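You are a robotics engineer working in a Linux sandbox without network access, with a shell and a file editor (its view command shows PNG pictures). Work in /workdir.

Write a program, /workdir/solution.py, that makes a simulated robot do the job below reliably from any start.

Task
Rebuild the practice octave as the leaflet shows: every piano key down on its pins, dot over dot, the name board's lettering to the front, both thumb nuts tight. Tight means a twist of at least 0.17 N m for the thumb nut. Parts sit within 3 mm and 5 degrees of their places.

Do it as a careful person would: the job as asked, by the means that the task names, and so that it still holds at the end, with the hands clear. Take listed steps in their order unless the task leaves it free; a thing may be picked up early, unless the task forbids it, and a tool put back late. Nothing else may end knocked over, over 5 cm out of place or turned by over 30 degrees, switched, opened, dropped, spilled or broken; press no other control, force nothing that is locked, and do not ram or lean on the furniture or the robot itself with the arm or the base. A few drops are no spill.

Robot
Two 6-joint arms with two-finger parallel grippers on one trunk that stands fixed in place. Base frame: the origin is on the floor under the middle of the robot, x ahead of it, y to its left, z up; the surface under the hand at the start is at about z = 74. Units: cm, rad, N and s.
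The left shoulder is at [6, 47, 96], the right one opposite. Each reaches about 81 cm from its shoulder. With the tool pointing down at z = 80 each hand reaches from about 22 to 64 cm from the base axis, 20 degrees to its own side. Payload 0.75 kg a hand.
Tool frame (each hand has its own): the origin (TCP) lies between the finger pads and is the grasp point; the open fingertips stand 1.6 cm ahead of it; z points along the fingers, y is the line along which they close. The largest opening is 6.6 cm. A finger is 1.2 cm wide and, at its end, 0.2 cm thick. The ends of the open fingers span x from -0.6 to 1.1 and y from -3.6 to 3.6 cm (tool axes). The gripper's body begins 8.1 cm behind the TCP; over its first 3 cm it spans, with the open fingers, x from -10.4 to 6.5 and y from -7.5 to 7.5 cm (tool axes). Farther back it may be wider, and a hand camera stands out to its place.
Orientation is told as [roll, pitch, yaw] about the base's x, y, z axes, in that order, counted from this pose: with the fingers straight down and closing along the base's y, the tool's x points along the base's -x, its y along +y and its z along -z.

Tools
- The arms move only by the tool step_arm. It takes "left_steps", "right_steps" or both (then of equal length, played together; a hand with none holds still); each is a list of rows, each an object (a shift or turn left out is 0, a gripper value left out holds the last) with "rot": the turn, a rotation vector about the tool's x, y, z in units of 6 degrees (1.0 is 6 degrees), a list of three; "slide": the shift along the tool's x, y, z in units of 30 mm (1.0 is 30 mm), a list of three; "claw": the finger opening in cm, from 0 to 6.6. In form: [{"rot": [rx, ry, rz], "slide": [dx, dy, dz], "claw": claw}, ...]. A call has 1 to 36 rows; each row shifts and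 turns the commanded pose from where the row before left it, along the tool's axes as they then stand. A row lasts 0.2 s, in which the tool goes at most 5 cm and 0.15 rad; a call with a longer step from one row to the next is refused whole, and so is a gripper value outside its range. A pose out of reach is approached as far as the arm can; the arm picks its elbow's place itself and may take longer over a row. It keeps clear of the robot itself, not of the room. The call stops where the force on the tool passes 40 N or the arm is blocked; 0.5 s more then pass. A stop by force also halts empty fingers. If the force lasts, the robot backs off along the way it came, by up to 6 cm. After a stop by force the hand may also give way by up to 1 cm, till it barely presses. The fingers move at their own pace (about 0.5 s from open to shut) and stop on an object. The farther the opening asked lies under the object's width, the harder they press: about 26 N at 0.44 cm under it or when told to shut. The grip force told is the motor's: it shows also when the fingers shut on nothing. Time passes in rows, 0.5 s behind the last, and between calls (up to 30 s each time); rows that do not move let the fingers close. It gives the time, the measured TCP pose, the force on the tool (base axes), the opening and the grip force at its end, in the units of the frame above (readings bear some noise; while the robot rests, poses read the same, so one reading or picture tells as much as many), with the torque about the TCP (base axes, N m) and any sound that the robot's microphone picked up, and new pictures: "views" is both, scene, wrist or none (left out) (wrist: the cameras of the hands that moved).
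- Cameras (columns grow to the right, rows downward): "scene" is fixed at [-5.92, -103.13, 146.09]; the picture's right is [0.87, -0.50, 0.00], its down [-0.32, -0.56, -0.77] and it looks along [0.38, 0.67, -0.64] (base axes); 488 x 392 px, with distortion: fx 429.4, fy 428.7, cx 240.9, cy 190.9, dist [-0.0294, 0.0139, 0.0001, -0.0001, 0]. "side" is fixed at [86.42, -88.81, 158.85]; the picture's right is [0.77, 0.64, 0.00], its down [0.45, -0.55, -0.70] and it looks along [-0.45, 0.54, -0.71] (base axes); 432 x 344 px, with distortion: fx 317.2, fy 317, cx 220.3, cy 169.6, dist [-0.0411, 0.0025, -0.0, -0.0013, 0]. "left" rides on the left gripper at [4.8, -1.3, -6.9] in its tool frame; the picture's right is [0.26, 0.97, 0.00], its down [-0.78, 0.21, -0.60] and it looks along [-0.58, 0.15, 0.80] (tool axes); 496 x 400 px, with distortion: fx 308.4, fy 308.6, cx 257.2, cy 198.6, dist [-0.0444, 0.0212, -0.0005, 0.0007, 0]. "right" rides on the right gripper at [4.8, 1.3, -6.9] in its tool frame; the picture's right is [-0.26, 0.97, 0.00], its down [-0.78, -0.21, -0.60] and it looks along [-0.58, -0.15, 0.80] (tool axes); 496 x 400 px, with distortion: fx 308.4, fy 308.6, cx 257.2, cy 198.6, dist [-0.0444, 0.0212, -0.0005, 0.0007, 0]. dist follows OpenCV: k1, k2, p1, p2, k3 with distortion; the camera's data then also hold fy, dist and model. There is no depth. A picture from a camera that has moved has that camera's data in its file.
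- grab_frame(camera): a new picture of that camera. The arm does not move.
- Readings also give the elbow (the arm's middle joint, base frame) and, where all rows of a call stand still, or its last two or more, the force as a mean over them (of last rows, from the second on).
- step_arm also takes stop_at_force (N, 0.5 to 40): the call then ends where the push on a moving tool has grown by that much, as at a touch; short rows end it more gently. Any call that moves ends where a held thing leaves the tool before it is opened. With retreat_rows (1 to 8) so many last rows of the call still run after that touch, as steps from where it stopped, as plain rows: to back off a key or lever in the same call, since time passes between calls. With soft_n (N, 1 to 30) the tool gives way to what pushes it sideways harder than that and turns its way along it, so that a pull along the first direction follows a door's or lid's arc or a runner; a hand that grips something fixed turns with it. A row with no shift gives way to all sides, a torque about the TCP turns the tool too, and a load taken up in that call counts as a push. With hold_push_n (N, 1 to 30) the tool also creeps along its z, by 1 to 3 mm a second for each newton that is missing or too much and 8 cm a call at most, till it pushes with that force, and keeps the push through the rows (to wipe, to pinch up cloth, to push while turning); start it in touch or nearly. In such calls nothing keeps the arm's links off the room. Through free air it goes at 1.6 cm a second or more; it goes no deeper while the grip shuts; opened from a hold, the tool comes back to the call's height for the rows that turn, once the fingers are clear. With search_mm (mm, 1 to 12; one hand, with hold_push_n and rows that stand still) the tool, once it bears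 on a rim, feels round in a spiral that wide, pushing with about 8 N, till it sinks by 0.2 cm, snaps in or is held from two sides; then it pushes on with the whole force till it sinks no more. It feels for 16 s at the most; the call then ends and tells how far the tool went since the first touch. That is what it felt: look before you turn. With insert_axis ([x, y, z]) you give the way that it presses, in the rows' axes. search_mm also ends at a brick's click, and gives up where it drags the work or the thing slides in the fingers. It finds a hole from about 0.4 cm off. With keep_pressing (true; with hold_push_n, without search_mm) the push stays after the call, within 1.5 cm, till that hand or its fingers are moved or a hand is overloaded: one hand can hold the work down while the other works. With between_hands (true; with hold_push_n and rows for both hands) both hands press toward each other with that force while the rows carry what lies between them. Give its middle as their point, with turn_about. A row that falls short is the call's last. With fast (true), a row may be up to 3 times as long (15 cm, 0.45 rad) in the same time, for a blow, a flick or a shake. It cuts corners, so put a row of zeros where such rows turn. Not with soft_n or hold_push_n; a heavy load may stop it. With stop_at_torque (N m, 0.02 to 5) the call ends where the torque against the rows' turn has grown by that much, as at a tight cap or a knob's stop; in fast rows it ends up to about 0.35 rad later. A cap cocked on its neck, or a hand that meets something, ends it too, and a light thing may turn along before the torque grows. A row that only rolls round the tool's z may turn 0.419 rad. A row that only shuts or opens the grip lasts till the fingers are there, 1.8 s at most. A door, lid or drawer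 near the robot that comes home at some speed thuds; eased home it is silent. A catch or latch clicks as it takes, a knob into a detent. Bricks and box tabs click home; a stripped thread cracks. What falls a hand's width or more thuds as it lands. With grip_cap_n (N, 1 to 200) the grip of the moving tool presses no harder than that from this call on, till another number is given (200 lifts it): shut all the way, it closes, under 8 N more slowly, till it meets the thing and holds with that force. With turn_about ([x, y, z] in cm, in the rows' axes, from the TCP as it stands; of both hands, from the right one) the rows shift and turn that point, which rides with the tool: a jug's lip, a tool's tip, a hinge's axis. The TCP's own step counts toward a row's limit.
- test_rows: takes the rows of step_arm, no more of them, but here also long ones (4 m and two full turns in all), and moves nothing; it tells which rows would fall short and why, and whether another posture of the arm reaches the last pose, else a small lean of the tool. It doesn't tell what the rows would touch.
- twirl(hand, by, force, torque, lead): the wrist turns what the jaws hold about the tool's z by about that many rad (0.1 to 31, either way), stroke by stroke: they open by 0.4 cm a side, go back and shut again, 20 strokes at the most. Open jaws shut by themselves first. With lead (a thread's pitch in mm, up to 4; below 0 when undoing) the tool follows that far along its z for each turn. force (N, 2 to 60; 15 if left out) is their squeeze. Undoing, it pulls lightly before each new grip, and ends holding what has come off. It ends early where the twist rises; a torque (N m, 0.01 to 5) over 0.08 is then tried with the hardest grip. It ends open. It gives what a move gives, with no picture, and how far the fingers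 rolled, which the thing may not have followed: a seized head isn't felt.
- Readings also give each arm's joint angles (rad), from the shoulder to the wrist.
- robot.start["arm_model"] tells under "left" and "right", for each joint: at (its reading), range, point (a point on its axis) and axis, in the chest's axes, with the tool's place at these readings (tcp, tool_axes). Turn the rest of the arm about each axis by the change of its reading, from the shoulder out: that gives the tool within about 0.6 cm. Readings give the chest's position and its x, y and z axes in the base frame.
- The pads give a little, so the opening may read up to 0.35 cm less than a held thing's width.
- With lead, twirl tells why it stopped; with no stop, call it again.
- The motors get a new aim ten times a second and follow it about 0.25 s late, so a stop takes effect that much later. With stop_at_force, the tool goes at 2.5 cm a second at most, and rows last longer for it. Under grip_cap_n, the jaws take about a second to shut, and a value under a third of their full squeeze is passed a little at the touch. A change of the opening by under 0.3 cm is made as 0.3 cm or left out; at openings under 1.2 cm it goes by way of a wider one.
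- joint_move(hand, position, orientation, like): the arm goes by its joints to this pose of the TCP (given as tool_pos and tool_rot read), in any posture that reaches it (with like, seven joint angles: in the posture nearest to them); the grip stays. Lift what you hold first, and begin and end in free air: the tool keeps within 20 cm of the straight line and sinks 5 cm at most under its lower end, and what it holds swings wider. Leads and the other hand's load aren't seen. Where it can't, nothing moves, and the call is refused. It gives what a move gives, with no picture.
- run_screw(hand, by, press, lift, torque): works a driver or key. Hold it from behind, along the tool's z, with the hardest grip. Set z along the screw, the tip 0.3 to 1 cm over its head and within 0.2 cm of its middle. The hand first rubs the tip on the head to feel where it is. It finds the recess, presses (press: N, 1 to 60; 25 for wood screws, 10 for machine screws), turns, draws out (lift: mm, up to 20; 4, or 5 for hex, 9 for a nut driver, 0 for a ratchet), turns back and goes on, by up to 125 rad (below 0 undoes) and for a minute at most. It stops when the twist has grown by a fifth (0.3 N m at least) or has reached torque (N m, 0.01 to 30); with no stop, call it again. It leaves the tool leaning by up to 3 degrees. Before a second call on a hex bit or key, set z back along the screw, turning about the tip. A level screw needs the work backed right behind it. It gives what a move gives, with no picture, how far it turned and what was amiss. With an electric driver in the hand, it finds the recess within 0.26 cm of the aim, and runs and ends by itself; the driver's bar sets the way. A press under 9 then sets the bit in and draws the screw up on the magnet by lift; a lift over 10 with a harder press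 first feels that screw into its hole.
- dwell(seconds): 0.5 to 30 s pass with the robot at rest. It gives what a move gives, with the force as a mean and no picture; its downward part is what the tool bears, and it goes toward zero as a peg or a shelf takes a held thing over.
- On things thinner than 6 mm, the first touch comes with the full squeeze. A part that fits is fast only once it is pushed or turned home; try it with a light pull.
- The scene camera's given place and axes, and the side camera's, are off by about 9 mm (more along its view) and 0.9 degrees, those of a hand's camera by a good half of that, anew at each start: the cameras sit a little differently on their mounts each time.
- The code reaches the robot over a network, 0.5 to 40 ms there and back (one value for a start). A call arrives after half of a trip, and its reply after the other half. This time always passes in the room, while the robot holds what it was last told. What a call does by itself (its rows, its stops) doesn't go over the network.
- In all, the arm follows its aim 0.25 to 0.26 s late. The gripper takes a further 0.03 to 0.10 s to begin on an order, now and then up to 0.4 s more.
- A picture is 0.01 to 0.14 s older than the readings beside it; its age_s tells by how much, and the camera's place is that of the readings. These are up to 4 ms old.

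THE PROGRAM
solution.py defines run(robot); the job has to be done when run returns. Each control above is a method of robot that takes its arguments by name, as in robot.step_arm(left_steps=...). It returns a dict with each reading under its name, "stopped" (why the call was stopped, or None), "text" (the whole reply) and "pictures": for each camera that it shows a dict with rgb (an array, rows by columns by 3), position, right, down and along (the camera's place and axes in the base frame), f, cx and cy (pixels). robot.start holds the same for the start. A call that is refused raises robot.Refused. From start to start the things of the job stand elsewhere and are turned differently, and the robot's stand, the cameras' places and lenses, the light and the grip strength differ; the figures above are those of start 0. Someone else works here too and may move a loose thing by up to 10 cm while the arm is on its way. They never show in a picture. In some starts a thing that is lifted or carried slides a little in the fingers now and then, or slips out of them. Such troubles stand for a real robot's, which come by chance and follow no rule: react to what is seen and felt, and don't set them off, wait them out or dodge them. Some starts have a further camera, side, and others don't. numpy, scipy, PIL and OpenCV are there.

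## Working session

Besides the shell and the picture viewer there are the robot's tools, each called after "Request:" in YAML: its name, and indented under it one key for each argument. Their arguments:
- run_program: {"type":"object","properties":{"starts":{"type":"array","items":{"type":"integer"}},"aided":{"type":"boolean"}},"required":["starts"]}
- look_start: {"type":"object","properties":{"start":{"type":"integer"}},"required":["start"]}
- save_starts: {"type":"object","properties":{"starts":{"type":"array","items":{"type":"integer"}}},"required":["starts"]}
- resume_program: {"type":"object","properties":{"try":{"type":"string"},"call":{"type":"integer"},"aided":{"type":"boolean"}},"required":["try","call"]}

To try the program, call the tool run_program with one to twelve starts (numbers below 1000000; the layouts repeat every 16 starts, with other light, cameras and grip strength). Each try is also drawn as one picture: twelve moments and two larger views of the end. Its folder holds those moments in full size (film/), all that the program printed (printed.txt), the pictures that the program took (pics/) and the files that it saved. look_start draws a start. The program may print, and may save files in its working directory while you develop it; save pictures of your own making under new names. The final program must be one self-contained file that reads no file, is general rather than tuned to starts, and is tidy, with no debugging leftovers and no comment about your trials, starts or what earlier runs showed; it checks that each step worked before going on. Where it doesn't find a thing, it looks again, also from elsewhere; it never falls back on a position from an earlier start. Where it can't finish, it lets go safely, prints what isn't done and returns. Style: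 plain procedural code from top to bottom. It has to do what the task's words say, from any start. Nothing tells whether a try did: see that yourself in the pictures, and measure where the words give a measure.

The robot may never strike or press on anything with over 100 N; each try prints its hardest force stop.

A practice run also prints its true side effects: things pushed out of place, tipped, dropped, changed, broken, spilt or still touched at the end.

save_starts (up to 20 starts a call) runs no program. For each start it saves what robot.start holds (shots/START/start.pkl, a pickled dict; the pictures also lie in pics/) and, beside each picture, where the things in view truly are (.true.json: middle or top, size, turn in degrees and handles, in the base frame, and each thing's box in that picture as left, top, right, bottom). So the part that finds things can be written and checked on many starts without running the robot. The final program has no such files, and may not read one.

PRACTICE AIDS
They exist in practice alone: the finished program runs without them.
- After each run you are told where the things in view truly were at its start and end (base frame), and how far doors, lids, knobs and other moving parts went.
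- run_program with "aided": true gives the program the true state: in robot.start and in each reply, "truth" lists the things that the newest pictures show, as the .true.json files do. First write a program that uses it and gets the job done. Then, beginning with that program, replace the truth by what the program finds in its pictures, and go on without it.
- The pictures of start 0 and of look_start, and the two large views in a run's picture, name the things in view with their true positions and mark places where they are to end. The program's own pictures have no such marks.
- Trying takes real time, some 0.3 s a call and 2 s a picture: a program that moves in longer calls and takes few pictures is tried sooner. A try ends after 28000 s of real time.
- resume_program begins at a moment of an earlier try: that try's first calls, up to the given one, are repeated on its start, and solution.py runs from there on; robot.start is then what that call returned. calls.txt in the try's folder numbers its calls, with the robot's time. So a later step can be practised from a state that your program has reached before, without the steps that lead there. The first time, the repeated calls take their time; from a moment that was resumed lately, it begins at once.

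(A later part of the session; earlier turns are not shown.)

```bash
cd /workdir && cat src/g_survey.py src/h_room.py
```

```text
# ---------------------------------------------------------------- the first look round

FRAME_AREA = ((14, 45), (-44, 16))


def find_frame(bench, arm, shots):
    """Finds the frame in one arm's shots and with it that arm's joint offsets; where it is known about, it is sought there."""
    frame, pattern = bench.frame, stencil(bench.frame.form, pose(Z * TABLE))
    hits, area = [], FRAME_AREA
    if frame.pose is not None:
        hits, area = [(1.0, frame.pose, shot) for shot in shots], [(value - 7, value + 7) for value in frame.pose[:2, 3]]
    hits += [(*hit, shot) for shot in shots for hit in search([shot], [pattern], area, np.arange(-0.4, 0.41, 0.04), 2)[0]]
    hits.sort(key=lambda hit: -hit[0])
    for score, frame.pose, first in hits[:8]:
        arm.offsets = np.zeros(6)
        for shot in shots:
            shot.slack = np.zeros(6)
        for chosen in ([first], shots):
            match = refine(chosen, [frame], {frame: lying(frame.pose, 10, 0.3)}, WIDE, [arm])[frame]
            if match.share < 0.35:
                break
        else:
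            return frame.pose
    frame.pose = None
    raise Setback("the frame is not in sight")


def join_arms(bench, seen):
    """Turns each arm about its shoulder till both see the frame in one place."""
    swings = [np.r_[np.cross(Z, a[:3, 3] - arm.shoulder)[:2], 25] for arm, a in zip(bench.arms, seen)]
    apart = gap(*seen)[[0, 1, 5]] * [1, 1, 25]
    angles = np.linalg.lstsq(np.c_[swings[0], -swings[1]], apart, rcond=None)[0]
    for arm, angle in zip(bench.arms, angles):
        arm.offsets = arm.offsets + angle * np.eye(6)[0]
    first = bench.arms[0]
    bench.frame.pose = pose(first.shoulder, turn(Z * angles[0])) @ pose(-first.shoulder) @ seen[0]


def footprint(form, a, margin=0.0):
    return cv2.convexHull(np.float32([corner[:2] + margin * np.array(side) for corner in apply(a, form.corners.reshape(-1, 3))
                                      for side in ((1, 0), (0, 1), (-1, 0), (0, -1))]))


def top_of(thing):
    return apply(thing.pose, thing.form.corners)[..., 2].max()


def taken(bench, part, a):
    """Whether a good share of the room that the part would fill in the pose a belongs to another thing."""
    own = footprint(part.form, a)
    return any(cv2.intersectConvexConvex(own, footprint(thing.form, thing.pose))[0] > 0.3 * cv2.contourArea(own)
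               and top_of(thing) > a[2, 3] + 0.5 for thing in bench.things
               if thing.pose is not None and thing not in (part, bench.platform))


def sample_tints(shots, things, part, points, normal):
    """Tints of points on one face of a part (NaN where hidden), from the shot that shows them best, and how well."""
    best, found = 0, None
    for shot in shots:
        shown, bodies = bodies_in(shot, things)
        if part in shown:
            a = bodies[shown.index(part)][1]
            places = apply(a, points)
            flat = places[:, :2] / np.maximum(places[:, 2:], 0.1)
            clear = cast(bodies + masks_in(shot), flat).depth > places[:, 2] - 0.3
            clear &= colours_at(shot.picture, flat[None])[1][0]
            middle = places.mean(0)
            size = -(a[:3, :3] @ normal) @ middle / norm(middle) ** 2 * clear.mean() ** 2
            if size > best and clear.mean() > 0.6:
                best, found = size, cv2.remap(tints(shot), *to_pixels(shot.picture, flat[None]), cv2.INTER_LINEAR)[0]
                found[~clear] = np.nan
    return best, found


def dot_name(shots, things, key):
    """Which white key this is, by the colour of its dot; None where the dot does not show."""
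    ring = [(-11.17 + 0.55 * np.cos(angle), 0.55 * np.sin(angle), 1.8) for angle in np.arange(18) * np.pi / 9]
    beside = [(x, y, 1.8) for x in (-10.0, -9.7) for y in np.linspace(-0.75, 0.75, 6)]
    size, found = sample_tints(shots, things, key, ring + beside, Z)
    if size < 0.01:
        return None
    dot = found[:18] - np.nanmedian(found[18:], axis=0)
    dot = np.nanmedian(dot[np.argsort(-np.abs(dot).sum(1))[:12]], axis=0)
    known = (LOG_PAINTS[[PAINT[colour] for colour in WHITE_KEYS]] - LOG_PAINTS[PAINT["white"]]) @ TINT_AXES.T
    misses = [min(norm((dot - share * tint) * [0.4, 1, 1]) for share in (0.55, 0.7, 0.85, 1, 1.15)) for tint in known]
    return list(WHITE_KEYS)[np.argmin(misses)] + " key" if min(misses) < 0.2 else None


def lettered_side(shots, things, board):
    """On which side of its y axis the name board has its gold lettering: 1, -1, or None where neither side shows."""
    sides = []
    for side in (1, -1):
        points = [(x, side * 0.51, z) for x in np.linspace(-4.5, 4.5, 70) for z in np.linspace(1.2, 2.7, 10)]
        size, found = sample_tints(shots, things, board, points, Y * side)
        if size > 0.006:
            low, high = np.nanpercentile(found[:, 2], (20, 92))
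            sides.append((size, side if high - low > 0.1 else -side))
    return max(sides)[1] if sides else None


def best_shots(shots, point, count):
    """The shots that have the point nearest and well in view."""
    places = [apply(inverse(camera_pose(shot)), point) for shot in shots]
    costs = [norm(p) + 100 * (np.abs(p[:2]) > p[2] * np.array([0.7, 0.55])).any() for p in places]
    return [shots[n] for n in np.argsort(costs)[:count]]


def try_place(bench, shots, part, a):
    """Fits a part to the shots near the pose a; gives the share of its edges that were found."""
    part.pose = a
    chosen = [Record(**vars(shot)) for shot in best_shots(shots, a[:3, 3], 3)]
    return refine(chosen, [part, *near(bench, part, 3)], {part: lying(a, 1.0, 0.08)}, WIDE[3:])[part].share


def settle(bench, shots, part, a):
    """The same, with tries farther along the part where the first does not convince, and a cheek block both ways round."""
    best = (-1, a)
    for along in (0, 1.6, -1.6, 3.2, -3.2):
        for yaw in (0, np.pi) if part.kind == "cheek" else (0,):
            share = try_place(bench, shots, part, nudged(a @ pose(X * along), np.r_[0, 0, 0, Z * yaw]))
            best = max(best, (share, part.pose), key=lambda item: item[0])
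        if best[0] > 0.42 or part.kind == "nut":
            break
    share, part.pose = best
    return share


def near(bench, part, distance):
    outline = footprint(part.form, part.pose, distance)
    return [thing for thing in bench.things if thing is not part and thing.pose is not None
            and cv2.intersectConvexConvex(outline, footprint(thing.form, thing.pose))[0] > 0]


def locate(bench, shots, area, rests):
    """Seeks the parts whose place is not known; rests(part) gives the ways in which one may lie."""
    kinds = {part.kind: Record(**vars(part)) for part in bench.parts if part.pose is None}
    patterns = [(part, stencil(part.form, rest)) for part in kinds.values() for rest in rests(part)]
    results = search(shots, [item for part, item in patterns], area, np.arange(0, 2 * np.pi, 0.04), 14)
    hits = [(*hit, model) for (model, item), found in zip(patterns, results) for hit in found if hit[0] > 0.5]
    hits.sort(key=lambda hit: -hit[0])
    for score, a, model in hits + [hit for hit in hits if hit[2].kind == "white"][:8]:
        kin = ("white", "wide") if model.kind in ("white", "wide") else (model.kind,)
        wanted = [part for part in bench.parts if part.pose is None and part.kind in kin]
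        if not wanted or taken(bench, model, a):
            continue
        part = wanted[0]
        if len(kin) > 1:
            probe = Record(**vars(model))
            share = settle(bench, shots, probe, a)
            name = dot_name(shots, [probe, *near(bench, probe, 10)], probe)
            named = [key for key in wanted if key.name == name or (name is None and len(wanted) == 1)]
            if not named:
                for key in wanted:
                    key.last_seen = probe.pose if key.last_seen is None and name is None and share > 0.25 else key.last_seen
                continue
            part = named[0]
            a = probe.pose @ pose(Y * (model.tail - part.tail))
        if settle(bench, shots, part, a) < 0.25 or taken(bench, part, part.pose):
            part.pose = None
        elif part.kind == "name":
            side = lettered_side(shots, [part, *near(bench, part, 10)], part)
            if side is None:
                lose(part)
            elif side < 0:
                part.pose = part.pose @ flat_pose(0, 0, 0, np.pi)


# ---------------------------------------------------------------- room for the hands

LEAFLET_LEAN = 0.25


def lattice(first, second, counts):
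    """Points that fill the solid between two rectangles, each given as (xs, ys, z)."""
    u, v, w = (share.ravel() for share in np.meshgrid(*(np.linspace(0, 1, count) for count in counts)))
    ends = [np.c_[xs[0] + u * (xs[1] - xs[0]), ys[0] + v * (ys[1] - ys[0]), np.full(len(u), z)] for xs, ys, z in (first, second)]
    return ends[0] + w[:, None] * (ends[1] - ends[0])


def block(xs, ys, zs, counts):
    return lattice((xs, ys, zs[0]), (xs, ys, zs[1]), counts)


FINGER_POINTS = np.vstack([lattice(((-0.2, 0.8), (0, 0.16), 1.63), ((-1.35, 1.43), (0.32, 1.6), -1.55), (5, 2, 8)),
                           lattice(((-1.5, 1.5), (0.36, 1.8), -2.0), ((-2.5, 2.1), (0.6, 3.0), -4.4), (5, 3, 4)),
                           block((-3.2, 3.25), (0.55, 3.1), (-5.2, -7.5), (5, 2, 2))])
BODY_POINTS = np.vstack([block((-2.5, 2.5), (-7.5, 7.5), (-8, -11), (3, 9, 2)), block((-10.4, -4), (-2.2, 2.2), (-8, -12), (4, 3, 2)),
                         block((3, 6.5), (-2.6, 2.6), (-6, -9), (3, 3, 2)), block((-3, 3), (-3, 3), (-13, -22), (2, 2, 4))])
HAND_BALLS = np.array([(0, 0, -0.5, 2.5), (0, 3.5, -5, 3.5), (0, -3.5, -5, 3.5), (0, 5, -9.5, 3.2), (0, -5, -9.5, 3.2),
                       (-7.5, 0, -10, 3.6), (4, 0, -7.5, 3.2), (0, 0, -11, 4.5), (0, 0, -16, 4.5)])


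def hand_points(opening):
    finger = FINGER_POINTS + Y * opening / 2
    return np.vstack([finger, finger * [1, -1, 1], BODY_POINTS])


def part_points(part):
    low, high = part.form.low, part.form.high
    return block((low[0], high[0]), (low[1], high[1]), (0, high[2]), (int(high[0] - low[0]) + 1, 2, 2))


def clearance(bench, points, ignored=()):
    """About how far the points are from the nearest thing; below zero inside one."""
    least = 3.0
    for thing in bench.things:
        if thing.pose is not None and thing not in ignored:
            own = apply(inverse(thing.pose), points)
            own = own[((own > thing.form.low - least) & (own < thing.form.high + least)).all(1)]
            if len(own):
                corners = thing.form.corners
                close = ((corners.max(1) > own.min(0) - least) & (corners.min(1) < own.max(0) + least)).all(1)
                planes = thing.form.planes[close]
                least = (planes[..., :3] @ own.T + planes[..., 3:]).max(1).min(initial=least)
    rows = (points[:, 0] - LEAFLET_LEAN * (points[:, 2] - TABLE) - MAP_XS[0]) / CELL
    columns = (points[:, 1] - MAP_YS[0]) / CELL
    cells = np.clip(np.c_[rows, columns].astype(int), 0, np.array(bench.backdrop.shape) - 1)
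    return min(least, bench.backdrop[cells[:, 0], cells[:, 1]].min() - 0.5)


def find_backdrop(shots):
    """Distance of each map cell from the large things that stand behind the parts, such as the leaflet."""
    hidden = (make_maps(shots, [(TABLE, "table")])[0] < 0.45) & (MAP_XS > 57)[:, None]
    large = cv2.morphologyEx(hidden.astype(np.uint8), cv2.MORPH_OPEN, np.ones((35, 35)))
    return cv2.distanceTransform(1 - large, cv2.DIST_L2, 5) * CELL


def arm_balls(arm, a):
    """Middles and radii of balls that together hold the arm when its tool has the pose a."""
    q = joints_for(arm, a)[0]
    elbow = arm.shoulder + UPPER_ARM * turn(Z * q[0]) @ turn(Y * (q[1] + ELBOW_LEAN)) @ Z
    forearm = np.linspace(elbow, apply(a, -Z * HAND), 7)
    return np.vstack([apply(a, HAND_BALLS[:, :3]), forearm]), np.r_[HAND_BALLS[:, 3], [4.5] * 7]


def arm_gap(bench, arm, a):
    """How near the arm comes to the other one when its tool has the pose a."""
    other = other_arm(bench, arm)
    fixed, radii = arm_balls(other, other.pose)
    return (np.linalg.norm(arm_balls(arm, a)[0][:, None] - fixed, axis=2) - radii - radii[:, None]).min()


def room_at(bench, arm, poses, opening):
    """The room that the hand and what it holds have in each of these poses."""
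    points = hand_points(opening)
    if arm.held:
        points = np.vstack([points, apply(arm.held.grip, part_points(arm.held))])
    return np.array([min(arm_gap(bench, arm, a) - 1.5, clearance(bench, apply(a, points), [arm.held])) for a in poses])


def drawn_in(arm, a, spare=0.4):
    """The pose, moved toward the shoulder as far as the reach requires."""
    wrist = wrists(arm, a[None])[0]
    level = np.sqrt(max((REACH - spare) ** 2 - wrist[2] ** 2, 1))
    return shifted(a, -wrist * [1, 1, 0] * max(1 - level / norm(wrist[:2]), 0))


def ways_to(arm, target):
    """Lists of stations from where the hand is to the target, the low and short ones first."""
    hub = arm.shoulder + [28, -arm.sign * 18, 0]
    for aside in (0 * X, 3 * X, -3 * X, 3 * Y, -3 * Y):
        start = drawn_in(arm, shifted(arm.pose, aside), 0.1)
        for height, by_hub in ((0, False), (84, False), (87, False), (90, False), (94, False), (92, True), (100, True)):
            ends = [drawn_in(arm, shifted(a, Z * max(height - a[2, 3], 0))) for a in (start, target)]
            middle = route(arm, ends)
            middle = pose((*hub[:2], height), middle[len(middle) // 2][:3, :3])
            stations = ((start, aside.any()), (ends[0], height > start[2, 3]), (middle, by_hub), (ends[1], height > target[2, 3]))
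            yield [a for a, needed in stations if needed] + [target]


def travel(bench, arm, target, claw=None):
    """Takes the hand to a pose above the work, on the lowest way that leaves it room, and a load more room."""
    arm.trim = np.eye(4)
    read_arms(bench, bench.reply)
    ends, best = np.array([arm.pose, target]), (-np.inf, -np.inf, None)
    opening = arm.opening if claw is None else max(claw, arm.opening)
    at_ends = room_at(bench, arm, ends, opening)
    for number, stations in enumerate(ways_to(arm, target)):
        if best[1] >= 0 or (number == 7 and best[0] >= 0):
            break
        path = route(arm, [arm.pose, *stations], 0.5)
        if spare_reach(arm, path).min() > -0.6:
            room, away = room_at(bench, arm, path, opening), np.linalg.norm(path[:, None, :2, 3] - ends[:, :2, 3], axis=2)
            wanted = np.minimum((at_ends - 0.1 * np.abs(at_ends) - 0.1 + 0.25 * away).min(1), 2.5 if arm.held else 1.2)
            lack = min((room - np.minimum(wanted, 0.3)).min(), 0)
            best = max(best, (lack, (room - wanted).min(), stations), key=lambda item: item[:2])
    if best[0] < 0:
        raise Setback("there is no free way for the hand")
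    if not move(bench, arm, *best[2], claw=claw):
        raise Setback("the hand met something on its way")


def make_way(bench, arm):
    """Parks the other arm at its own side."""
    other = other_arm(bench, arm)
    rest = hand_pose((30, other.sign * 52, 99), -other.sign * 0.2)
    if norm(other.pose[:3, 3] - rest[:3, 3]) > 12:
        travel(bench, other, rest)


def snap(bench, arm):
    play(bench, arm, [{}], views="wrist")
    return take_shot(bench, arm)


def trim_by(bench, shot):
    """Corrects the arm's pose by what was learnt from its newest shot."""
    shot.arm.trim = camera_pose(shot) @ inverse(camera_pose(shot) @ inverse(twist(shot.slack)))
    read_arms(bench, bench.reply)
    bench.shot = shot


def look(bench, arm, spreads):
    """Takes a picture and fits the camera and the things named in spreads to it."""
    shot = snap(bench, arm)
    matches = refine([shot], bench.things, spreads, MEDIUM)
    trim_by(bench, shot)
    return matches


def viewpoint(bench, arm, point, yaw, distance=22.0, slant=0.35):
    """A tool pose within reach from which the camera sees the point: as near as may be to this heading and slant."""
    sight = arm.mount[:3, :3] @ np.array([0, -0.17, 1]) / np.hypot(0.17, 1)
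    choices = []
    for turned, tilt, farther in itertools.product((0, 0.4, -0.4, 0.8, -0.8, 1.3, -1.3), (0, 0.2, 0.4, 0.6), (0, 5, 10, 16)):
        a = hand_pose((0, 0, 0), yaw + turned, 0.45 - slant - tilt)
        a[:3, 3] = point - a[:3, :3] @ (arm.mount[:3, 3] + sight * (distance + farther))
        choices.append((abs(turned) + 2 * tilt + farther / 12, a))
    for cost, a in sorted(choices, key=lambda choice: choice[0]):
        if spare_reach(arm, a)[0] > 0.5 and a[2, 3] > 82 and room_at(bench, arm, [a], 6.6)[0] > 2:
            return a
    return None


def view(bench, arm, point, yaw, **wishes):
    """A list with one shot of the point, or with none where it cannot be seen."""
    a = viewpoint(bench, arm, point, yaw, **wishes)
    if a is None:
        return []
    make_way(bench, arm)
    travel(bench, arm, a, claw=None if arm.held else 6.6)
    return [snap(bench, arm)]


def heading(arm, point):
    return np.arctan2(point[1] - arm.shoulder[1], point[0] - arm.shoulder[0])


def nearest_arm(bench, point):
    return min(bench.arms, key=lambda arm: norm(point - arm.shoulder))
```

```bash
cd /workdir && cat src/i_start.py main.py shim.py build.sh mk.sh
```

```text
# ---------------------------------------------------------------- getting to know the bench

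FIRST_VIEWS = {  # x, y, z, yaw and pitch of the tool
    "right": ((28, -60, 100, 0.26, 0.25), (48, -60, 99, 0.26, 0.15), (50, -42, 99, 0.26, 0.1), (28, -42, 100, 0.26, 0.25),
              (26, -26, 100, 0.26, 0.25), (46, -24, 98, 0.26, 0.05), (27, -9, 100, 0.26, 0.25)),
    "left": ((28, 37, 100, -0.26, 0.25), (49, 34, 99, -0.26, 0.15), (46, 14, 98, -0.26, 0.05), (28, 21, 100, -0.26, 0.25),
             (27, 5, 100, -0.26, 0.25)),
}


def set_up(robot):
    bench = Record(robot=robot, arms=[make_arm(robot.start, side) for side in ("right", "left")], parts=make_parts(),
                   frame=make_part("frame", "fixed", frame_solids()), platform=make_platform(),
                   backdrop=np.full((len(MAP_XS), len(MAP_YS)), 99.0), doubt=None, least_match=0.15, upset=False)
    bench.things = [bench.frame, bench.platform, *bench.parts]
    read_arms(bench, robot.start)
    return bench


def sweep(bench, arm):
    """Shots of the arm's half of the table, each time from a little elsewhere."""
    make_way(bench, arm)
    shots, aside = [], (0, 5, -5)[arm.sweeps % 3]
    arm.sweeps += 1
    for x, y, z, yaw, pitch in FIRST_VIEWS[arm.side]:
        travel(bench, arm, drawn_in(arm, hand_pose((x, y + aside, z), yaw - aside / 20, pitch)), claw=6.6)
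        shots.append(snap(bench, arm))
    return shots


def calibrate(bench):
    """Looks over the table with both hands, finds the frame and learns the errors of the joints and cameras."""
    shots, seen = [], []
    for arm in bench.arms:
        own = sweep(bench, arm)
        arm.mount = twist(np.median([mount_in(shot) for shot in own], axis=0))
        arm.table_hue = commonest_hue(own)
        if bench.frame.pose is None:
            find_frame(bench, arm, own[-3:])
        middle, close = apply(bench.frame.pose, (12, 0, BOARD)), []
        for turned, slant in ((0, 0.5), (-1.0, 0.3), (1.2, 0.2)):
            close += view(bench, arm, middle, heading(arm, middle) + turned, distance=24 + 3 * arm.sweeps, slant=slant)
        seen.append(find_frame(bench, arm, close + own[-1:]))
        shots += own + close
    join_arms(bench, seen)
    refine(shots, [bench.frame, bench.platform], {bench.frame: lying(bench.frame.pose, 10, 0.3)}, MEDIUM, bench.arms)
    return shots


def upright(part):
    return [pose(Z * TABLE)]


def loose_parts(bench):
    return [part for part in bench.parts if part.pose is not None and part.base is None and part.holder is None]


def survey(bench):
    """Finds the frame and the parts."""
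    shots = calibrate(bench)
    locate(bench, shots, WORKTOP, upright)
    spreads = {thing: lying(thing.pose, 1, 0.1) for thing in [bench.frame, *loose_parts(bench)]}
    refine(shots, bench.things, spreads, FINE, bench.arms)
    bench.backdrop, bench.home = find_backdrop(shots), bench.frame.pose
    return True


def complete_survey(bench):
    """Seeks what the first look round missed; of parts that are alike, the leftmost is then meant for the leftmost place."""
    for part in bench.parts:
        if part.pose is None:
            seek(bench, part)
    for kind in ("black", "cheek", "nut"):
        alike = [part for part in loose_parts(bench) if part.kind == kind]
        for part, a in zip(alike, sorted((part.pose for part in alike), key=lambda a: -a[1, 3])):
            part.pose = a
    return True


def place_frame(bench, a):
    bench.frame.pose = a
    for part in bench.parts:
        if part.base:
            part.pose = a @ part.place


def check_frame(bench, match):
    if match.count > 200 and match.overall < bench.least_match:
        bench.doubt = match.overall
        raise Setback("the frame does not look as it should")


def seek_frame(bench):
    """Finds the frame anew, with what is on it, near where it was."""
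    frame, before = bench.frame, bench.frame.pose
    middle = apply(before, (12, 0, BOARD))
    solids = frame.solids + [Record(points=apply(part.place, item.points), paint=item.paint, traced=False)
                             for part in bench.parts if part.base for item in part.solids]
    pattern, area = stencil(shape(solids), pose(Z * TABLE)), [(value - 15, value + 15) for value in before[:2, 3]]
    arms = sorted((arm for arm in bench.arms if not arm.held), key=lambda arm: norm(middle - arm.shoulder))
    for arm, distance in itertools.product(arms, (28, 38)):
        shots = [shot for turned in (0, -0.8, 0.8) for shot in view(bench, arm, middle, heading(arm, middle) + turned, distance=distance)]
        tried = []
        for score, a in [(0, before), *search(shots, [pattern], area, yaw_of(before) + np.arange(-0.6, 0.61, 0.04), 1)[0]]:
            place_frame(bench, a)
            match = refine([Record(**vars(shot)) for shot in shots], bench.things, {frame: lying(a, 1, 0.05)}, WIDE)[frame]
            tried.append((min(match.overall, 1.3 * match.share), frame.pose))
        score, a = max(tried, key=lambda item: item[0])
        note("frame sought", [s for s, a in tried], gap(before, a))
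        place_frame(bench, a if score > 0.25 else before)
        if score > 0.25:
            unmoved = bench.doubt and norm(gap(before, a) * [1, 1, 1, 20, 20, 20]) < 0.4
            bench.least_match, bench.doubt = 0.7 * bench.doubt if unmoved else 0.15, None
            return take_stock(bench, shots, [(value - 30, value + 30) for value in middle[:2]])
    raise Setback("the frame is not in sight")


def views_round(bench, a, length):
    """Shots of the place where a thing of this half length was in the pose a, and of what lies round it."""
    shots, middle = [], np.r_[a[:2, 3], TABLE + 1]
    arm = nearest_arm(bench, middle)
    for ahead, aside in ((0, 0), (-1, 0), (0, 1), (1, 0), (0, -1)):
        shift = turn(Z * yaw_of(a)) @ (ahead * max(length, 7), aside * 8, 0)
        yaw = np.arctan2(shift[1], shift[0]) if ahead else heading(arm, middle)
        shots += view(bench, arm, middle + shift, yaw, distance=25, slant=0.45)
    return shots


def take_stock(bench, shots, area):
    """Forgets the loose parts that are no longer where they were, and seeks all that are missing."""
    matches = refine(shots, bench.things, {part: lying(part.pose, 0.3, 0.02) for part in loose_parts(bench)}, MEDIUM)
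    for part in loose_parts(bench):
        if matches[part].count > 60 and not matches[part].good:
            note("absent", part.name, matches[part].overall, matches[part].share, matches[part].count)
            lose(part)
    if any(part.pose is None for part in bench.parts):
        locate(bench, shots, area, upright)


def seek(bench, part):
    """Looks for a part round where it was last seen, and then over the whole table."""
    if part.last_seen is not None:
        area = [(value - 20, value + 20) for value in part.last_seen[:2, 3]]
        take_stock(bench, views_round(bench, part.last_seen, part.form.high[0]), area)
    if part.pose is None:
        take_stock(bench, [shot for arm in bench.arms for shot in sweep(bench, arm)], WORKTOP)
    if part.pose is None:
        raise Setback(f"the {part.name} is not in sight")
    note("found", part.name, untwist(part.pose), None if part.last_seen is None else gap(part.last_seen, part.pose))


def run(robot):
    bench = set_up(robot)
    if not RESUME:
        if not persist(bench, 3, survey): return
        persist(bench, 2, complete_survey)
    note([a.offsets for a in bench.arms], bench.frame.pose[:2, 3])
    if not any(part.base for part in bench.parts):
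        persist(bench, 3, bring_frame_near)
    for part in bench.parts:
        if not part.done and not persist(bench, 7, advance, part):
            break
    try:
        free_hands(bench)
        for a in bench.arms: make_way(bench, a)
    except Setback as setback:
        print(setback)
    print(sum(p.done for p in bench.parts))


import pickle as _pickle, traceback as _tb, time as _time, os as _os, sys as _sys
_sys.path.insert(0, '/workdir')
from rec import Record
np.set_printoptions(precision=3, suppress=True, linewidth=200)
_notes = open('notes.txt', 'w'); _L = None
def note(*a):
    print(f'[{_L.n} t={_L.t:.0f}]', *[round(float(x), 2) if isinstance(x, (float, np.floating)) else x for x in a], file=_notes, flush=True)
class _Log:
    def __init__(s, robot):
        s.r = robot; s.start = robot.start; s.Refused = robot.Refused; s.log = []; s.tag = ''; s.bench = None; s.n = 0; s.t = 0; s.looks = []; s.out = open('log.pk', 'wb')
        _pickle.dump(robot.start, s.out)
    def __getattr__(s, name):
        f = getattr(s.r, name)
        def g(**k):
            t = _time.time(); r = f(**k); s.t = r.get('time_s', s.t); s.n += 1
            _pickle.dump(dict(n=s.n, name=name, args=k, r={**r, 'pictures': {}}, tag=s.tag, real=(t, _time.time())), s.out); s.out.flush()
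            extra = [l for l in r['text'].split('\n') if not l.startswith(('left_', 'right_', 'chest', 'time_s', 'left joints', 'right joints', 'truth', 'stops so far'))]
            if extra: note('   !', *extra)
            return r
        return g
def _thing(t): return dict(pose=t.pose, grip=getattr(t, 'grip', None), held=t.holder.side if t.holder else None, fitted=t.base is not None, place=t.place)
def _keep(bench, shot, before, spreads):
    d = dict(vars(shot)); d['arm'] = {k: v for k, v in vars(shot.arm).items() if k != 'held'}; d.pop('fingers')
    p = dict(d['picture']); p['rgb'] = cv2.imencode('.jpg', p['rgb'], [cv2.IMWRITE_JPEG_QUALITY, 97, cv2.IMWRITE_JPEG_SAMPLING_FACTOR, cv2.IMWRITE_JPEG_SAMPLING_FACTOR_444])[1]; d['picture'] = p
    with open('looks.pk', 'ab') as f:
        _pickle.dump(dict(n=shot.n, shot=d, before=before, spreads={bench.things.index(t): v for t, v in spreads.items() if t in bench.things},
                          things=[_thing(t) for t in bench.things], truth=bench.reply.get('truth')), f)
_refine, _snap, _pending = refine, snap, []
def _flush(bench):
    for shot, before in _pending: _keep(bench, shot, before, {})
    _pending.clear()
def snap(bench, arm):
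    shot = _snap(bench, arm); shot.n = _L.n
    _pending.append((shot, [(t.pose, getattr(t, 'grip', None)) for t in bench.things]))
    return shot
_play = play
def play(bench, *a, **k):
    _flush(bench); _L.bench = bench
    return _play(bench, *a, **k)
def checkpoint(bench):
    state = dict(n=_L.n, things=[dict(fitted=t.base is not None, **{k: v for k, v in vars(t).items() if k not in ('form', 'holder', 'base', 'holds', 'solids') and k not in KINDS['nut']}) for t in bench.things],
                 arms=[{k: v for k, v in vars(a).items() if k != 'held'} for a in bench.arms], held=[bench.things.index(a.held) if a.held else None for a in bench.arms],
                 backdrop=bench.backdrop.astype(np.float16), home=getattr(bench, 'home', None), upset=bench.upset)
    _pickle.dump(state, open(f'state_{_L.n}.pkl', 'wb')); note('checkpoint')
if RESUME:
    def set_up(robot):
        state = _pickle.load(open(RESUME, 'rb')); _L.n = state['n']
        bench = Record(robot=robot, arms=[Record(**a, held=None) for a in state['arms']], parts=make_parts(), frame=make_part("frame", "fixed", frame_solids()),
                       platform=make_platform(), backdrop=state['backdrop'].astype(float), doubt=None, least_match=0.15, upset=state.get('upset', False))
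        bench.things = [bench.frame, bench.platform, *bench.parts]
        for t, d in zip(bench.things, state['things']):
            d.pop('place'); t.base = bench.frame if d.pop('fitted') else None
            vars(t).update(d); t.done = d.get('done', t.base is not None)
        bench.home = state.get('home', bench.frame.pose)
        for a, n in zip(bench.arms, state['held']):
            if n is not None: a.held = bench.things[n]; a.held.holder = a
        read_arms(bench, robot.start)
        return bench
_run = run
def run(robot):
    global _L
    _L = _Log(robot)
    try: _run(_L)
    except Exception: _tb.print_exc(); note(_tb.format_exc())
    if _pending: _flush(_L.bench)
    note('cpu', _time.process_time())
#!/bin/bash
# build.sh [main file] [resume state]: dev build with logging shim
cd /workdir; (cat src/*.py $1; echo "RESUME = '${2:+/workdir/$2}'"; cat shim.py) > solution.py; python -m py_compile solution.py
# mk.sh "LAYOUT SEED events" ... : mock runs, two at a time
cd /workdir; for j in "$@"; do echo "$j"; done | xargs -P2 -I{} -d'\n' bash -c 'read l s e <<< "{}"; OMP_NUM_THREADS=1 timeout 1500 python mock.py $l $s "${e:-dict()}" $FILE > tmp/m$s.txt 2>&1'
for j in "$@"; do read l s e <<< "$j"; echo "== $l $s: $(grep -v '^[0-9]*$' tmp/m$s.txt | uniq | tail -n ${N:-8} | cut -c1-${W:-130})"; done
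```

```bash
cd /workdir && cat src/j_hold.py
```

```text
# ---------------------------------------------------------------- taking, carrying and setting down

TIP = 1.63  # of the fingers, ahead of the TCP
IN_HAND = np.array([0.25, 0.04, 0.15, 0.006, 0.025, 0.006])
NUT_IN_HAND = np.array([0.2, 0.04, 0.15, 0.003, 0.003, 0.001])


def make_hold(part, side, along, yaw, pitch, roll):
    """tool is the tool's pose in the part's frame; at yaw 0 the hand's camera is on the side of the part's front.

    The hand comes from the part's top, turned by so many quarters about its length as side tells.
    """
    top = 1.8 if part.kind in KEYS else part.form.high[2]
    width, height = (top, part.width) if side % 2 else (part.width, top)
    lowest = 0.3 + (width / 2 + 0.45) * abs(np.sin(roll))
    level = max(height - part.depth - 1.5 * abs(roll), lowest) + 0.4 * abs(np.sin(pitch))
    middle = pose((along, part.tail, top / 2), turn(X * side * np.pi / 2) @ turn(Z * yaw))
    tool = middle @ hand_pose((0, 0, level - height / 2), 0, pitch, roll) @ pose((-0.3 * (part.kind != "nut"), 0, -TIP))
    suits = along in part.grips and not (side or roll or (part.kind in KEYS and yaw))
    suits = suits and abs(pitch) <= (0 if part.kind == "nut" else 0.45)
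    return Record(tool=tool, middle=middle, width=width, depth=height - level, pitch=pitch, roll=roll, suits=suits,
                  cost=0.15 * abs(along - part.grips[0]) + 2 * abs(pitch) + 8 * abs(roll))


@functools.lru_cache
def holds(part, side=0):
    """The ways to hold a part, the best first; some suit its fitting too."""
    yaws = np.arange(12) * np.pi / 6 if part.kind == "nut" else (0, np.pi)
    pitches = (0, -0.1, 0.15, -0.2, 0.3, -0.3, -0.45, 0.45, -0.6, -0.75, -0.9)
    rolls = (0,) if part.kind == "nut" else (0, 0.15, -0.15, 0.3, -0.3, 0.45, -0.45, 0.6, -0.6, 0.7, -0.7)
    found = (make_hold(part, side, *way) for way in itertools.product(part.grips + part.spare_grips, yaws, pitches, rolls))
    return sorted((hold for hold in found if hold.depth > 0.35 + hold.width / 2 * abs(np.sin(hold.roll))), key=lambda hold: hold.cost)


def has_room(bench, arm, part, a, hold, play_room, rise, spare=0.15):
    """Whether the hand can come down on the part in the pose a and go up again; fitted keys give way to a finger."""
    tool = a @ hold.tool
    if spare_reach(arm, [tool, shifted(tool, Z * rise)]).min() < spare:
        return False
    points = apply(tool, hand_points(hold.width + play_room))
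    body = points[-len(BODY_POINTS):]
    if body[:, 2].min() < TABLE + 1.2 or points[:, 2].min() < TABLE + 0.1:
        return False
    soft = [key for key in bench.parts if key.kind in KEYS and key.base and part.kind == "strip"]
    return (clearance(bench, points, [part, *soft]) > 0.1 and clearance(bench, body, [part]) > 0.9
            and clearance(bench, points - tool[:3, 2] * 2.5, [part]) > 0.1)


def strain(arm, tool):
    """The cost of a pose for which the arm is nearly stretched out, since it is unsteady there."""
    return 0.6 * max(1.5 - spare_reach(arm, tool)[0], 0)


def fitting_ways(bench, part, spare=0.15):
    """The arms and holds with which the part can be put in its place; place is on the frame."""
    places = [part.place @ flat_pose(0, 0, 0, yaw) for yaw in (0, np.pi)[:1 + (part.kind in ("strip", "rail"))]]
    lowest = Z * (part.drop + 0.35 * (part.kind == "strip"))
    for hold, arm, place in itertools.product([hold for hold in holds(part) if hold.suits], bench.arms, places):
        a = shifted(bench.frame.pose @ place, lowest)
        if has_room(bench, arm, part, a, hold, 0.4, part.entry, spare):
            cost = hold.cost + abs(hold.pitch) + 2 * strain(arm, a @ hold.tool)
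            yield Record(arm=arm, hold=hold, cost=cost, place=place, relay=None)


def free_spots(bench, part, passing=True):
    """Poses where the part could be set down, and what each costs: on the table or, in passing, on the shelf."""
    taken_cells = np.ones((len(MAP_XS), len(MAP_YS)), np.uint8)
    for thing in bench.things:
        if thing.pose is not None and thing is not part and thing.holder is None:
            cells = (footprint(thing.form, thing.pose)[:, 0] - (MAP_XS[0], MAP_YS[0])) / CELL
            cv2.fillConvexPoly(taken_cells, cells[:, ::-1].astype(np.int32), 0)
    room = np.minimum(cv2.distanceTransform(taken_cells, cv2.DIST_L2, 5) * CELL, bench.backdrop)
    yaws = np.arange(12) * np.pi / 6
    spots = np.array([flat_pose(x, y, TABLE, yaw) for x in range(24, 54, 3) for y in range(-60, 42, 3) for yaw in yaws])
    spine = spots[:, None, :2, 3] + spots[:, None, :2, 0] * np.linspace(part.form.low[0], part.form.high[0], 11)[:, None]
    cells = ((spine - (MAP_XS[0], MAP_YS[0])) / CELL).astype(int)
    least = room[cells[..., 0], cells[..., 1]].min(1)
    shelf = [flat_pose(SHELF_EDGE - 5 - abs(np.cos(yaw)) * part.form.high[0], 0, SHELF, yaw) for yaw in yaws[[2, 3, 4, 8, 9, 10]]]
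    shelf = [a for a in shelf if clearance(bench, apply(a, part_points(part)), [part, bench.platform]) > 2 and passing]
    shelf_cost = 0.3 if part.kind in KEYS else 4.0
    return np.array([*spots[least > 3.5], *shelf]), np.r_[1.2 / least[least > 3.5].clip(0, 8), [shelf_cost] * len(shelf)]


def relay_plan(bench, part, picks, fits, passing):
    """The cheapest way to set the part down so that it can be taken anew for its fitting."""
    spots, costs = free_spots(bench, part, passing)
    distances = [np.linalg.norm(spots[:, :2, 3] - a[:2, 3], axis=1) for a in (part.pose, bench.frame.pose @ part.place)]
    costs = costs + 0.005 * sum(distances) + 0.05 * (1 - spots[:, :2, 0] @ part.pose[:2, 0])
    reached = {way: spare_reach(way.arm, shifted(spots @ way.hold.tool, Z * 3)) > 1.5 for way in picks + fits}
    options = [(pick.cost + fit.cost + costs[n], n, pick, fit) for pick in picks for fit in fits
               for n in np.flatnonzero(reached[pick] & reached[fit])]
    tested = {}
    for cost, n, pick, fit in sorted(options, key=lambda option: option[0]):
        for way in (pick, fit):
            if (way, n) not in tested:
                tested[way, n] = has_room(bench, way.arm, part, spots[n], way.hold, 1.2, 3)
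        if tested[pick, n] and tested[fit, n]:
            return Record(arm=pick.arm, hold=pick.hold, cost=cost + 1.0, place=None, relay=spots[n])
    return None


def make_plan(bench, part, relay_only=False):
    """The cheapest arm and hold to take the part with, and where to bring it: to its place or first to a relay."""
    fits = sorted(fitting_ways(bench, part), key=lambda way: way.cost)
    for play_room in (0.9, 0.45) if fits else ():
        plans = [Record(**{**vars(fit), "cost": fit.cost + strain(fit.arm, part.pose @ fit.hold.tool)}) for fit in fits[:40]
                 if not relay_only and has_room(bench, fit.arm, part, part.pose, fit.hold, play_room, 1)]
        if not any(plan.cost < 1.3 for plan in plans):
            picks = []
            for arm, hold in itertools.product(bench.arms, holds(part)):
                if (sum(pick.arm is arm and pick.hold.pitch == hold.pitch for pick in picks) < 2
                        and has_room(bench, arm, part, part.pose, hold, play_room, 1)):
                    picks.append(Record(arm=arm, hold=hold, cost=hold.cost + strain(arm, part.pose @ hold.tool)))
            plans += filter(None, [relay_plan(bench, part, picks, fits[:10], not relay_only)])
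        if plans:
            return min(plans, key=lambda plan: plan.cost)
    return None


def neighbours(bench, part):
    """Spreads for the loose parts round a part."""
    return {thing: lying(thing.pose, 0.15, 0.01) for thing in near(bench, part, 12) if thing in loose_parts(bench)}


def sight(bench, arm, part):
    """Makes sure that a loose part lies where it is thought to."""
    before = part.pose
    match = look(bench, arm, {**neighbours(bench, part), part: lying(part.pose, 0.4, 0.03)})[part]
    note("sight", part.name, arm.side, match.overall, match.share, match.count, gap(before, part.pose), bench.shot.slack)
    if not match.good:
        part.pose = before
        lose(part)
        raise Setback(f"the {part.name} is not where it was")


def close_on(bench, arm, part, hold, opening):
    """Goes down on the part from just above it and shuts the fingers."""
    tool = part.pose @ hold.tool
    arrive(bench, arm, tool, 0.16, pace=0.3)
    set_fingers(bench, arm, 0)
    note("gripped", arm.opening, gap(tool, arm.pose))
    if not hold.width - 0.45 < arm.opening < hold.width + 0.3 + abs(hold.roll):
        set_fingers(bench, arm, opening)
        raise Setback(f"the grip missed the {part.name}")


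def take(bench, arm, part, hold):
    """Looks at the part from close by, grips it and lifts it a little."""
    make_way(bench, arm)
    travel(bench, arm, drawn_in(arm, part.pose @ hold.tool @ pose(-Z * 7)), claw=6.6)
    sight(bench, arm, part)
    extras = [extra for extra in (2.4 * bool(hold.roll), 1.6, 1.2) if has_room(bench, arm, part, part.pose, hold, extra + 0.4, 0)]
    opening = hold.width + max([0.8, *extras])
    arrive(bench, arm, drawn_in(arm, part.pose @ hold.tool @ pose(-Z * (hold.depth + 0.9 + 2 * abs(hold.roll))), 0.1), 0.2, claw=opening)
    sight(bench, arm, part)
    close_on(bench, arm, part, hold, opening)
    grip = inverse(arm.pose) @ part.pose
    arm.held, part.holder, part.grip = part, arm, squared(grip, hold, 1.0)
    part.base, part.done, part.match = None, False, 0.0
    lift(bench, arm)
    guesses = [squared(grip, hold, share) for share in (0.5, 0.0) if hold.roll]
    inspect(bench, arm, guesses + [slid(part.grip, 0, pitch) for pitch in (0.13, -0.13, 0.26, -0.26)])


def lift(bench, arm):
    """Raises what the hand has gripped; what lies under the shelf's edge is first drawn out along its length."""
    part, steps = arm.held, [Z * 1.5, Z * 5]
    under = SHELF_EDGE + 1.2 - footprint(part.form, part.pose)[:, 0, 0].min()
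    if under > 0 and part.pose[2, 3] < SHELF - 1:
        along = part.pose[:3, 0] * [1, 1, 0]
        out = under * (along / along[0] if abs(along[0]) > 0.6 else X)
        rise = Z * np.clip(SHELF_UNDERSIDE - 0.8 - top_of(part), 0.1, 0.7)
        steps = [rise, rise + out, Z * 5 + out]
    move(bench, arm, *(drawn_in(arm, shifted(arm.pose, step), 0.1 + step[2] / 16) for step in steps), pace=0.5)


def slid(grip, along, pitch):
    """The pose of a part in the hand after it has slid and turned between the pads."""
    return pose((along, 0, 1), turn(Y * pitch)) @ pose(-Z) @ grip


def squared(grip, hold, share):
    """The pose of a part in the hand once the pads have turned its sides flat against them, or by a share of that."""
    across = (grip @ hold.middle)[:3, 1]
    axis = np.cross(across, Y * np.sign(across[1]))
    grip = pose(Z * TIP, turn(share * axis * np.arcsin(norm(axis)) / max(norm(axis), 1e-9))) @ pose(-Z * TIP) @ grip
    return shifted(grip, -Y * share * (grip @ hold.middle)[1, 3])


def inspect(bench, arm, guesses=()):
    """Measures how the part lies in the hand, starting from how it lay, from these guesses and, if need be, from others."""
    part, shot, tried = arm.held, snap(bench, arm), []
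    before, spreads = part.grip, {part: NUT_IN_HAND if part.kind == "nut" else IN_HAND}
    others = [slid(before, along, pitch) for along in (0, 0.8, -0.8, 1.6, -1.6) for pitch in (0, 0.15, -0.15, 0.3, -0.3)]
    for group in ([before, *guesses], others[1:]):
        for part.grip in group:
            matches = refine([shot], bench.things, spreads, MEDIUM)
            score = matches[part].overall * (1 if matches[part].good else 0.6)
            tried.append((score * (0.9 if tried else 1), part.grip, shot.slack, matches))
        if max(item[0] for item in tried) > max(0.22, 0.68 * part.match):
            break
    part.match, part.grip, shot.slack, matches = max(tried, key=lambda item: item[0])
    trim_by(bench, shot)
    if part.grip is not tried[0][1] or len(tried) > 9: note("GUESSES", len(tried), tried[0][0], part.match)
    note("inspect", matches[part].overall, matches[part].share, matches[part].count, matches[bench.frame].overall, matches[bench.frame].count, untwist(inverse(before) @ part.grip), bench.shot.slack)
    return matches


def let_go(bench, arm, extra):
    part = arm.held
    arm.held = part.holder = None
    set_fingers(bench, arm, arm.opening + extra)


def set_down(bench, arm, spot):
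    part = arm.held
    travel(bench, arm, shifted(spot, Z * 3) @ inverse(part.grip))
    inspect(bench, arm)
    arrive(bench, arm, shifted(spot, Z * 0.7) @ inverse(part.grip), 0.2)
    move(bench, arm, spot @ inverse(part.grip), pace=0.2, free=False)
    note("set down", gap(spot, part.pose), bearing(bench, arm))
    let_go(bench, arm, 1.2)
    part.pose = flat_pose(*part.pose[:2, 3], spot[2, 3], yaw_of(part.pose))
    move(bench, arm, drawn_in(arm, arm.pose @ pose(-Z * 5)), pace=0.6)


def put_aside(bench, arm):
    """Sets what the hand holds down on the nearest free spot."""
    part, hold = arm.held, Record(tool=inverse(arm.held.grip), width=arm.opening)
    spots, costs = free_spots(bench, part)
    costs += 0.01 * np.linalg.norm(spots[:, :2, 3] - part.pose[:2, 3], axis=1) + 0.1 * (1 - spots[:, :2, 0] @ part.pose[:2, 0])
    spot = next((spot for spot in spots[np.argsort(costs)] if has_room(bench, arm, part, spot, hold, 1.2, 3)), None)
    if spot is None:
        raise Setback(f"there is no room for the {part.name}")
    set_down(bench, arm, spot)


def hook_pose(arm, behind, away):
    """The tool's pose with the fingertips behind a flat part's far face, leaning no more than the reach requires."""
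    for lean in np.arange(0.1, 0.9, 0.1):
        tips = np.r_[behind[:2], TABLE + 0.6] + away * (1.0 + 1.8 * lean)
        hook = hand_pose(tips, np.arctan2(away[1], away[0]), -lean) @ pose((-0.3, 0, -TIP))
        if spare_reach(arm, [hook, shifted(hook, Z * 2.5)]).min() > 0.3:
            break
    return hook


def draw_near(bench, part):
    """Hooks the open fingers behind a flat part that lies too far off, and draws it toward the robot."""
    arm, middle = nearest_arm(bench, part.pose[:3, 3]), apply(part.pose, (part.form.low + part.form.high) / 2)
    away = turn(Z * yaw_of(part.pose)) @ Y
    away *= np.sign(away @ (middle - arm.shoulder))
    behind = middle + away * part.width / 2
    hook = hook_pose(arm, behind, away)
    hand = apply(hook, hand_points(6.6))
    moving = np.vstack([apply(part.pose, part_points(part)), hand])
    pull = next((pull for pull in range(1, 13) if clearance(bench, moving - away * (pull + 1.8), [part]) < 0.6), 13)
    note("draw near", part.name, arm.side, pull, spare_reach(arm, hook), clearance(bench, hand))
    if top_of(part) > TABLE + 1.6 or pull < 2 or spare_reach(arm, hook)[0] < 0 or clearance(bench, hand, [part]) < 0.2:
        raise Setback(f"the hands cannot get at the {part.name}")
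    make_way(bench, arm)
    travel(bench, arm, drawn_in(arm, shifted(hook, Z * 5 - away * 3)), claw=6.6)
    sight(bench, arm, part)
    arrive(bench, arm, shifted(hook, Z * 2.5), 0.3)
    arrive(bench, arm, hook, 0.2, pace=0.3)
    end = hook_pose(arm, behind - away * (pull + 0.8), away)
    move(bench, arm, end, pace=0.2, free=False)
    move(bench, arm, drawn_in(arm, shifted(end, away * 0.7), 0.1), drawn_in(arm, shifted(end, Z * 4 + away * 0.7)), pace=0.4)
    part.pose = shifted(part.pose, -away * pull)
    lose(part)


def in_the_way(bench, shift):
    """The loose parts that the frame would come too near if it were shifted."""
    outline = footprint(bench.frame.form, shifted(bench.frame.pose, shift), 1.2)
    return [part for part in loose_parts(bench) if cv2.intersectConvexConvex(outline, footprint(part.form, part.pose))[0] > 0]


def within_reach(bench, shift, spare):
    """Whether the hands could get at all open places, with so much reach to spare, if the frame were shifted about so."""
    before = bench.frame.pose
    for error in (-0.4, 0.4) if shift.any() else (0,):
        place_frame(bench, shifted(before, shift + X * error))
        reached = all(next(fitting_ways(bench, part, spare), None) for part in reversed(bench.parts) if not part.base)
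        place_frame(bench, before)
        if not reached:
            return False
    return True


def frame_shift(bench):
    """The least shift of the frame with which the hands can get at its places well; it stays near where it stood."""
    back = (bench.home - bench.frame.pose)[:3, 3] * [1, 1, 0]
    shifts = [back + (x, y, 0) for x in np.arange(-3.5, 3.6, 0.5) for y in np.arange(-3, 3.1) if np.hypot(x, y) < 3.7]
    shifts = sorted((shift for shift in shifts if norm(shift) > 0.8), key=lambda shift: norm(shift) + len(in_the_way(bench, shift)))
    for spare in (2.2, 1.5, 0.9, 0.5):
        if within_reach(bench, np.zeros(3), max(spare - 0.8, 0.3)):
            break
        for shift in shifts:
            if within_reach(bench, shift, spare):
                return shift
    return np.zeros(3)


def clear_way(bench, shift):
    """Lays the parts elsewhere that the frame would run into."""
    before = bench.frame.pose
    for part in in_the_way(bench, shift):
        place_frame(bench, shifted(before, shift))
        plan = make_plan(bench, part, True)
        place_frame(bench, before)
        if plan:
            take(bench, plan.arm, part, plan.hold)
            set_down(bench, plan.arm, plan.relay)


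def shift_frame(bench, shift):
    """Takes the frame by the rail in its middle and draws it along the table."""
    handle = make_part("frame", "handle", bar_solids(8, 0.9, KEY_BED - BOARD, "board"))
    handle.pose = bench.frame.pose @ flat_pose(BALANCE_X, 0, BOARD, np.pi / 2)
    ways = ((arm, hold) for hold in holds(handle) for arm in bench.arms if not hold.roll
            and has_room(bench, arm, handle, handle.pose, hold, 1.5, 3, 1.5)
            and spare_reach(arm, shifted(handle.pose, shift) @ hold.tool)[0] > 1.5)
    arm, hold = next(ways, (None, None))
    note("frame shift", shift, arm and arm.side, arm and hold.pitch)
    if arm is None:
        raise Setback("the hands cannot get at the frame")
    make_way(bench, arm)
    travel(bench, arm, drawn_in(arm, handle.pose @ hold.tool @ pose(-Z * 4)), claw=2.4)
    check_frame(bench, look(bench, arm, {})[bench.frame])
    arrive(bench, arm, handle.pose @ hold.tool @ pose(-Z * 1.5), 0.2)
    close_on(bench, arm, handle, hold, 2.4)
    gripped = arm.pose
    move(bench, arm, shifted(gripped, shift), pace=0.1, free=False)
    short = (shift - (arm.pose - gripped)[:3, 3]) * [1, 1, 0]
    if 0.2 < norm(short) < 1.5:
        move(bench, arm, shifted(gripped, shift + short), pace=0.1, free=False)
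    note("dragged", short, gap(gripped, arm.pose), bench.reply[arm.side + "_contact_force"])
    place_frame(bench, shifted(bench.frame.pose, (arm.pose - gripped)[:3, 3] * [1, 1, 0]))
    move(bench, arm, arm.pose, free=False)
    set_fingers(bench, arm, 2.4)
    move(bench, arm, drawn_in(arm, arm.pose @ pose(-Z * 5)), pace=0.6)
    seek_frame(bench)
```

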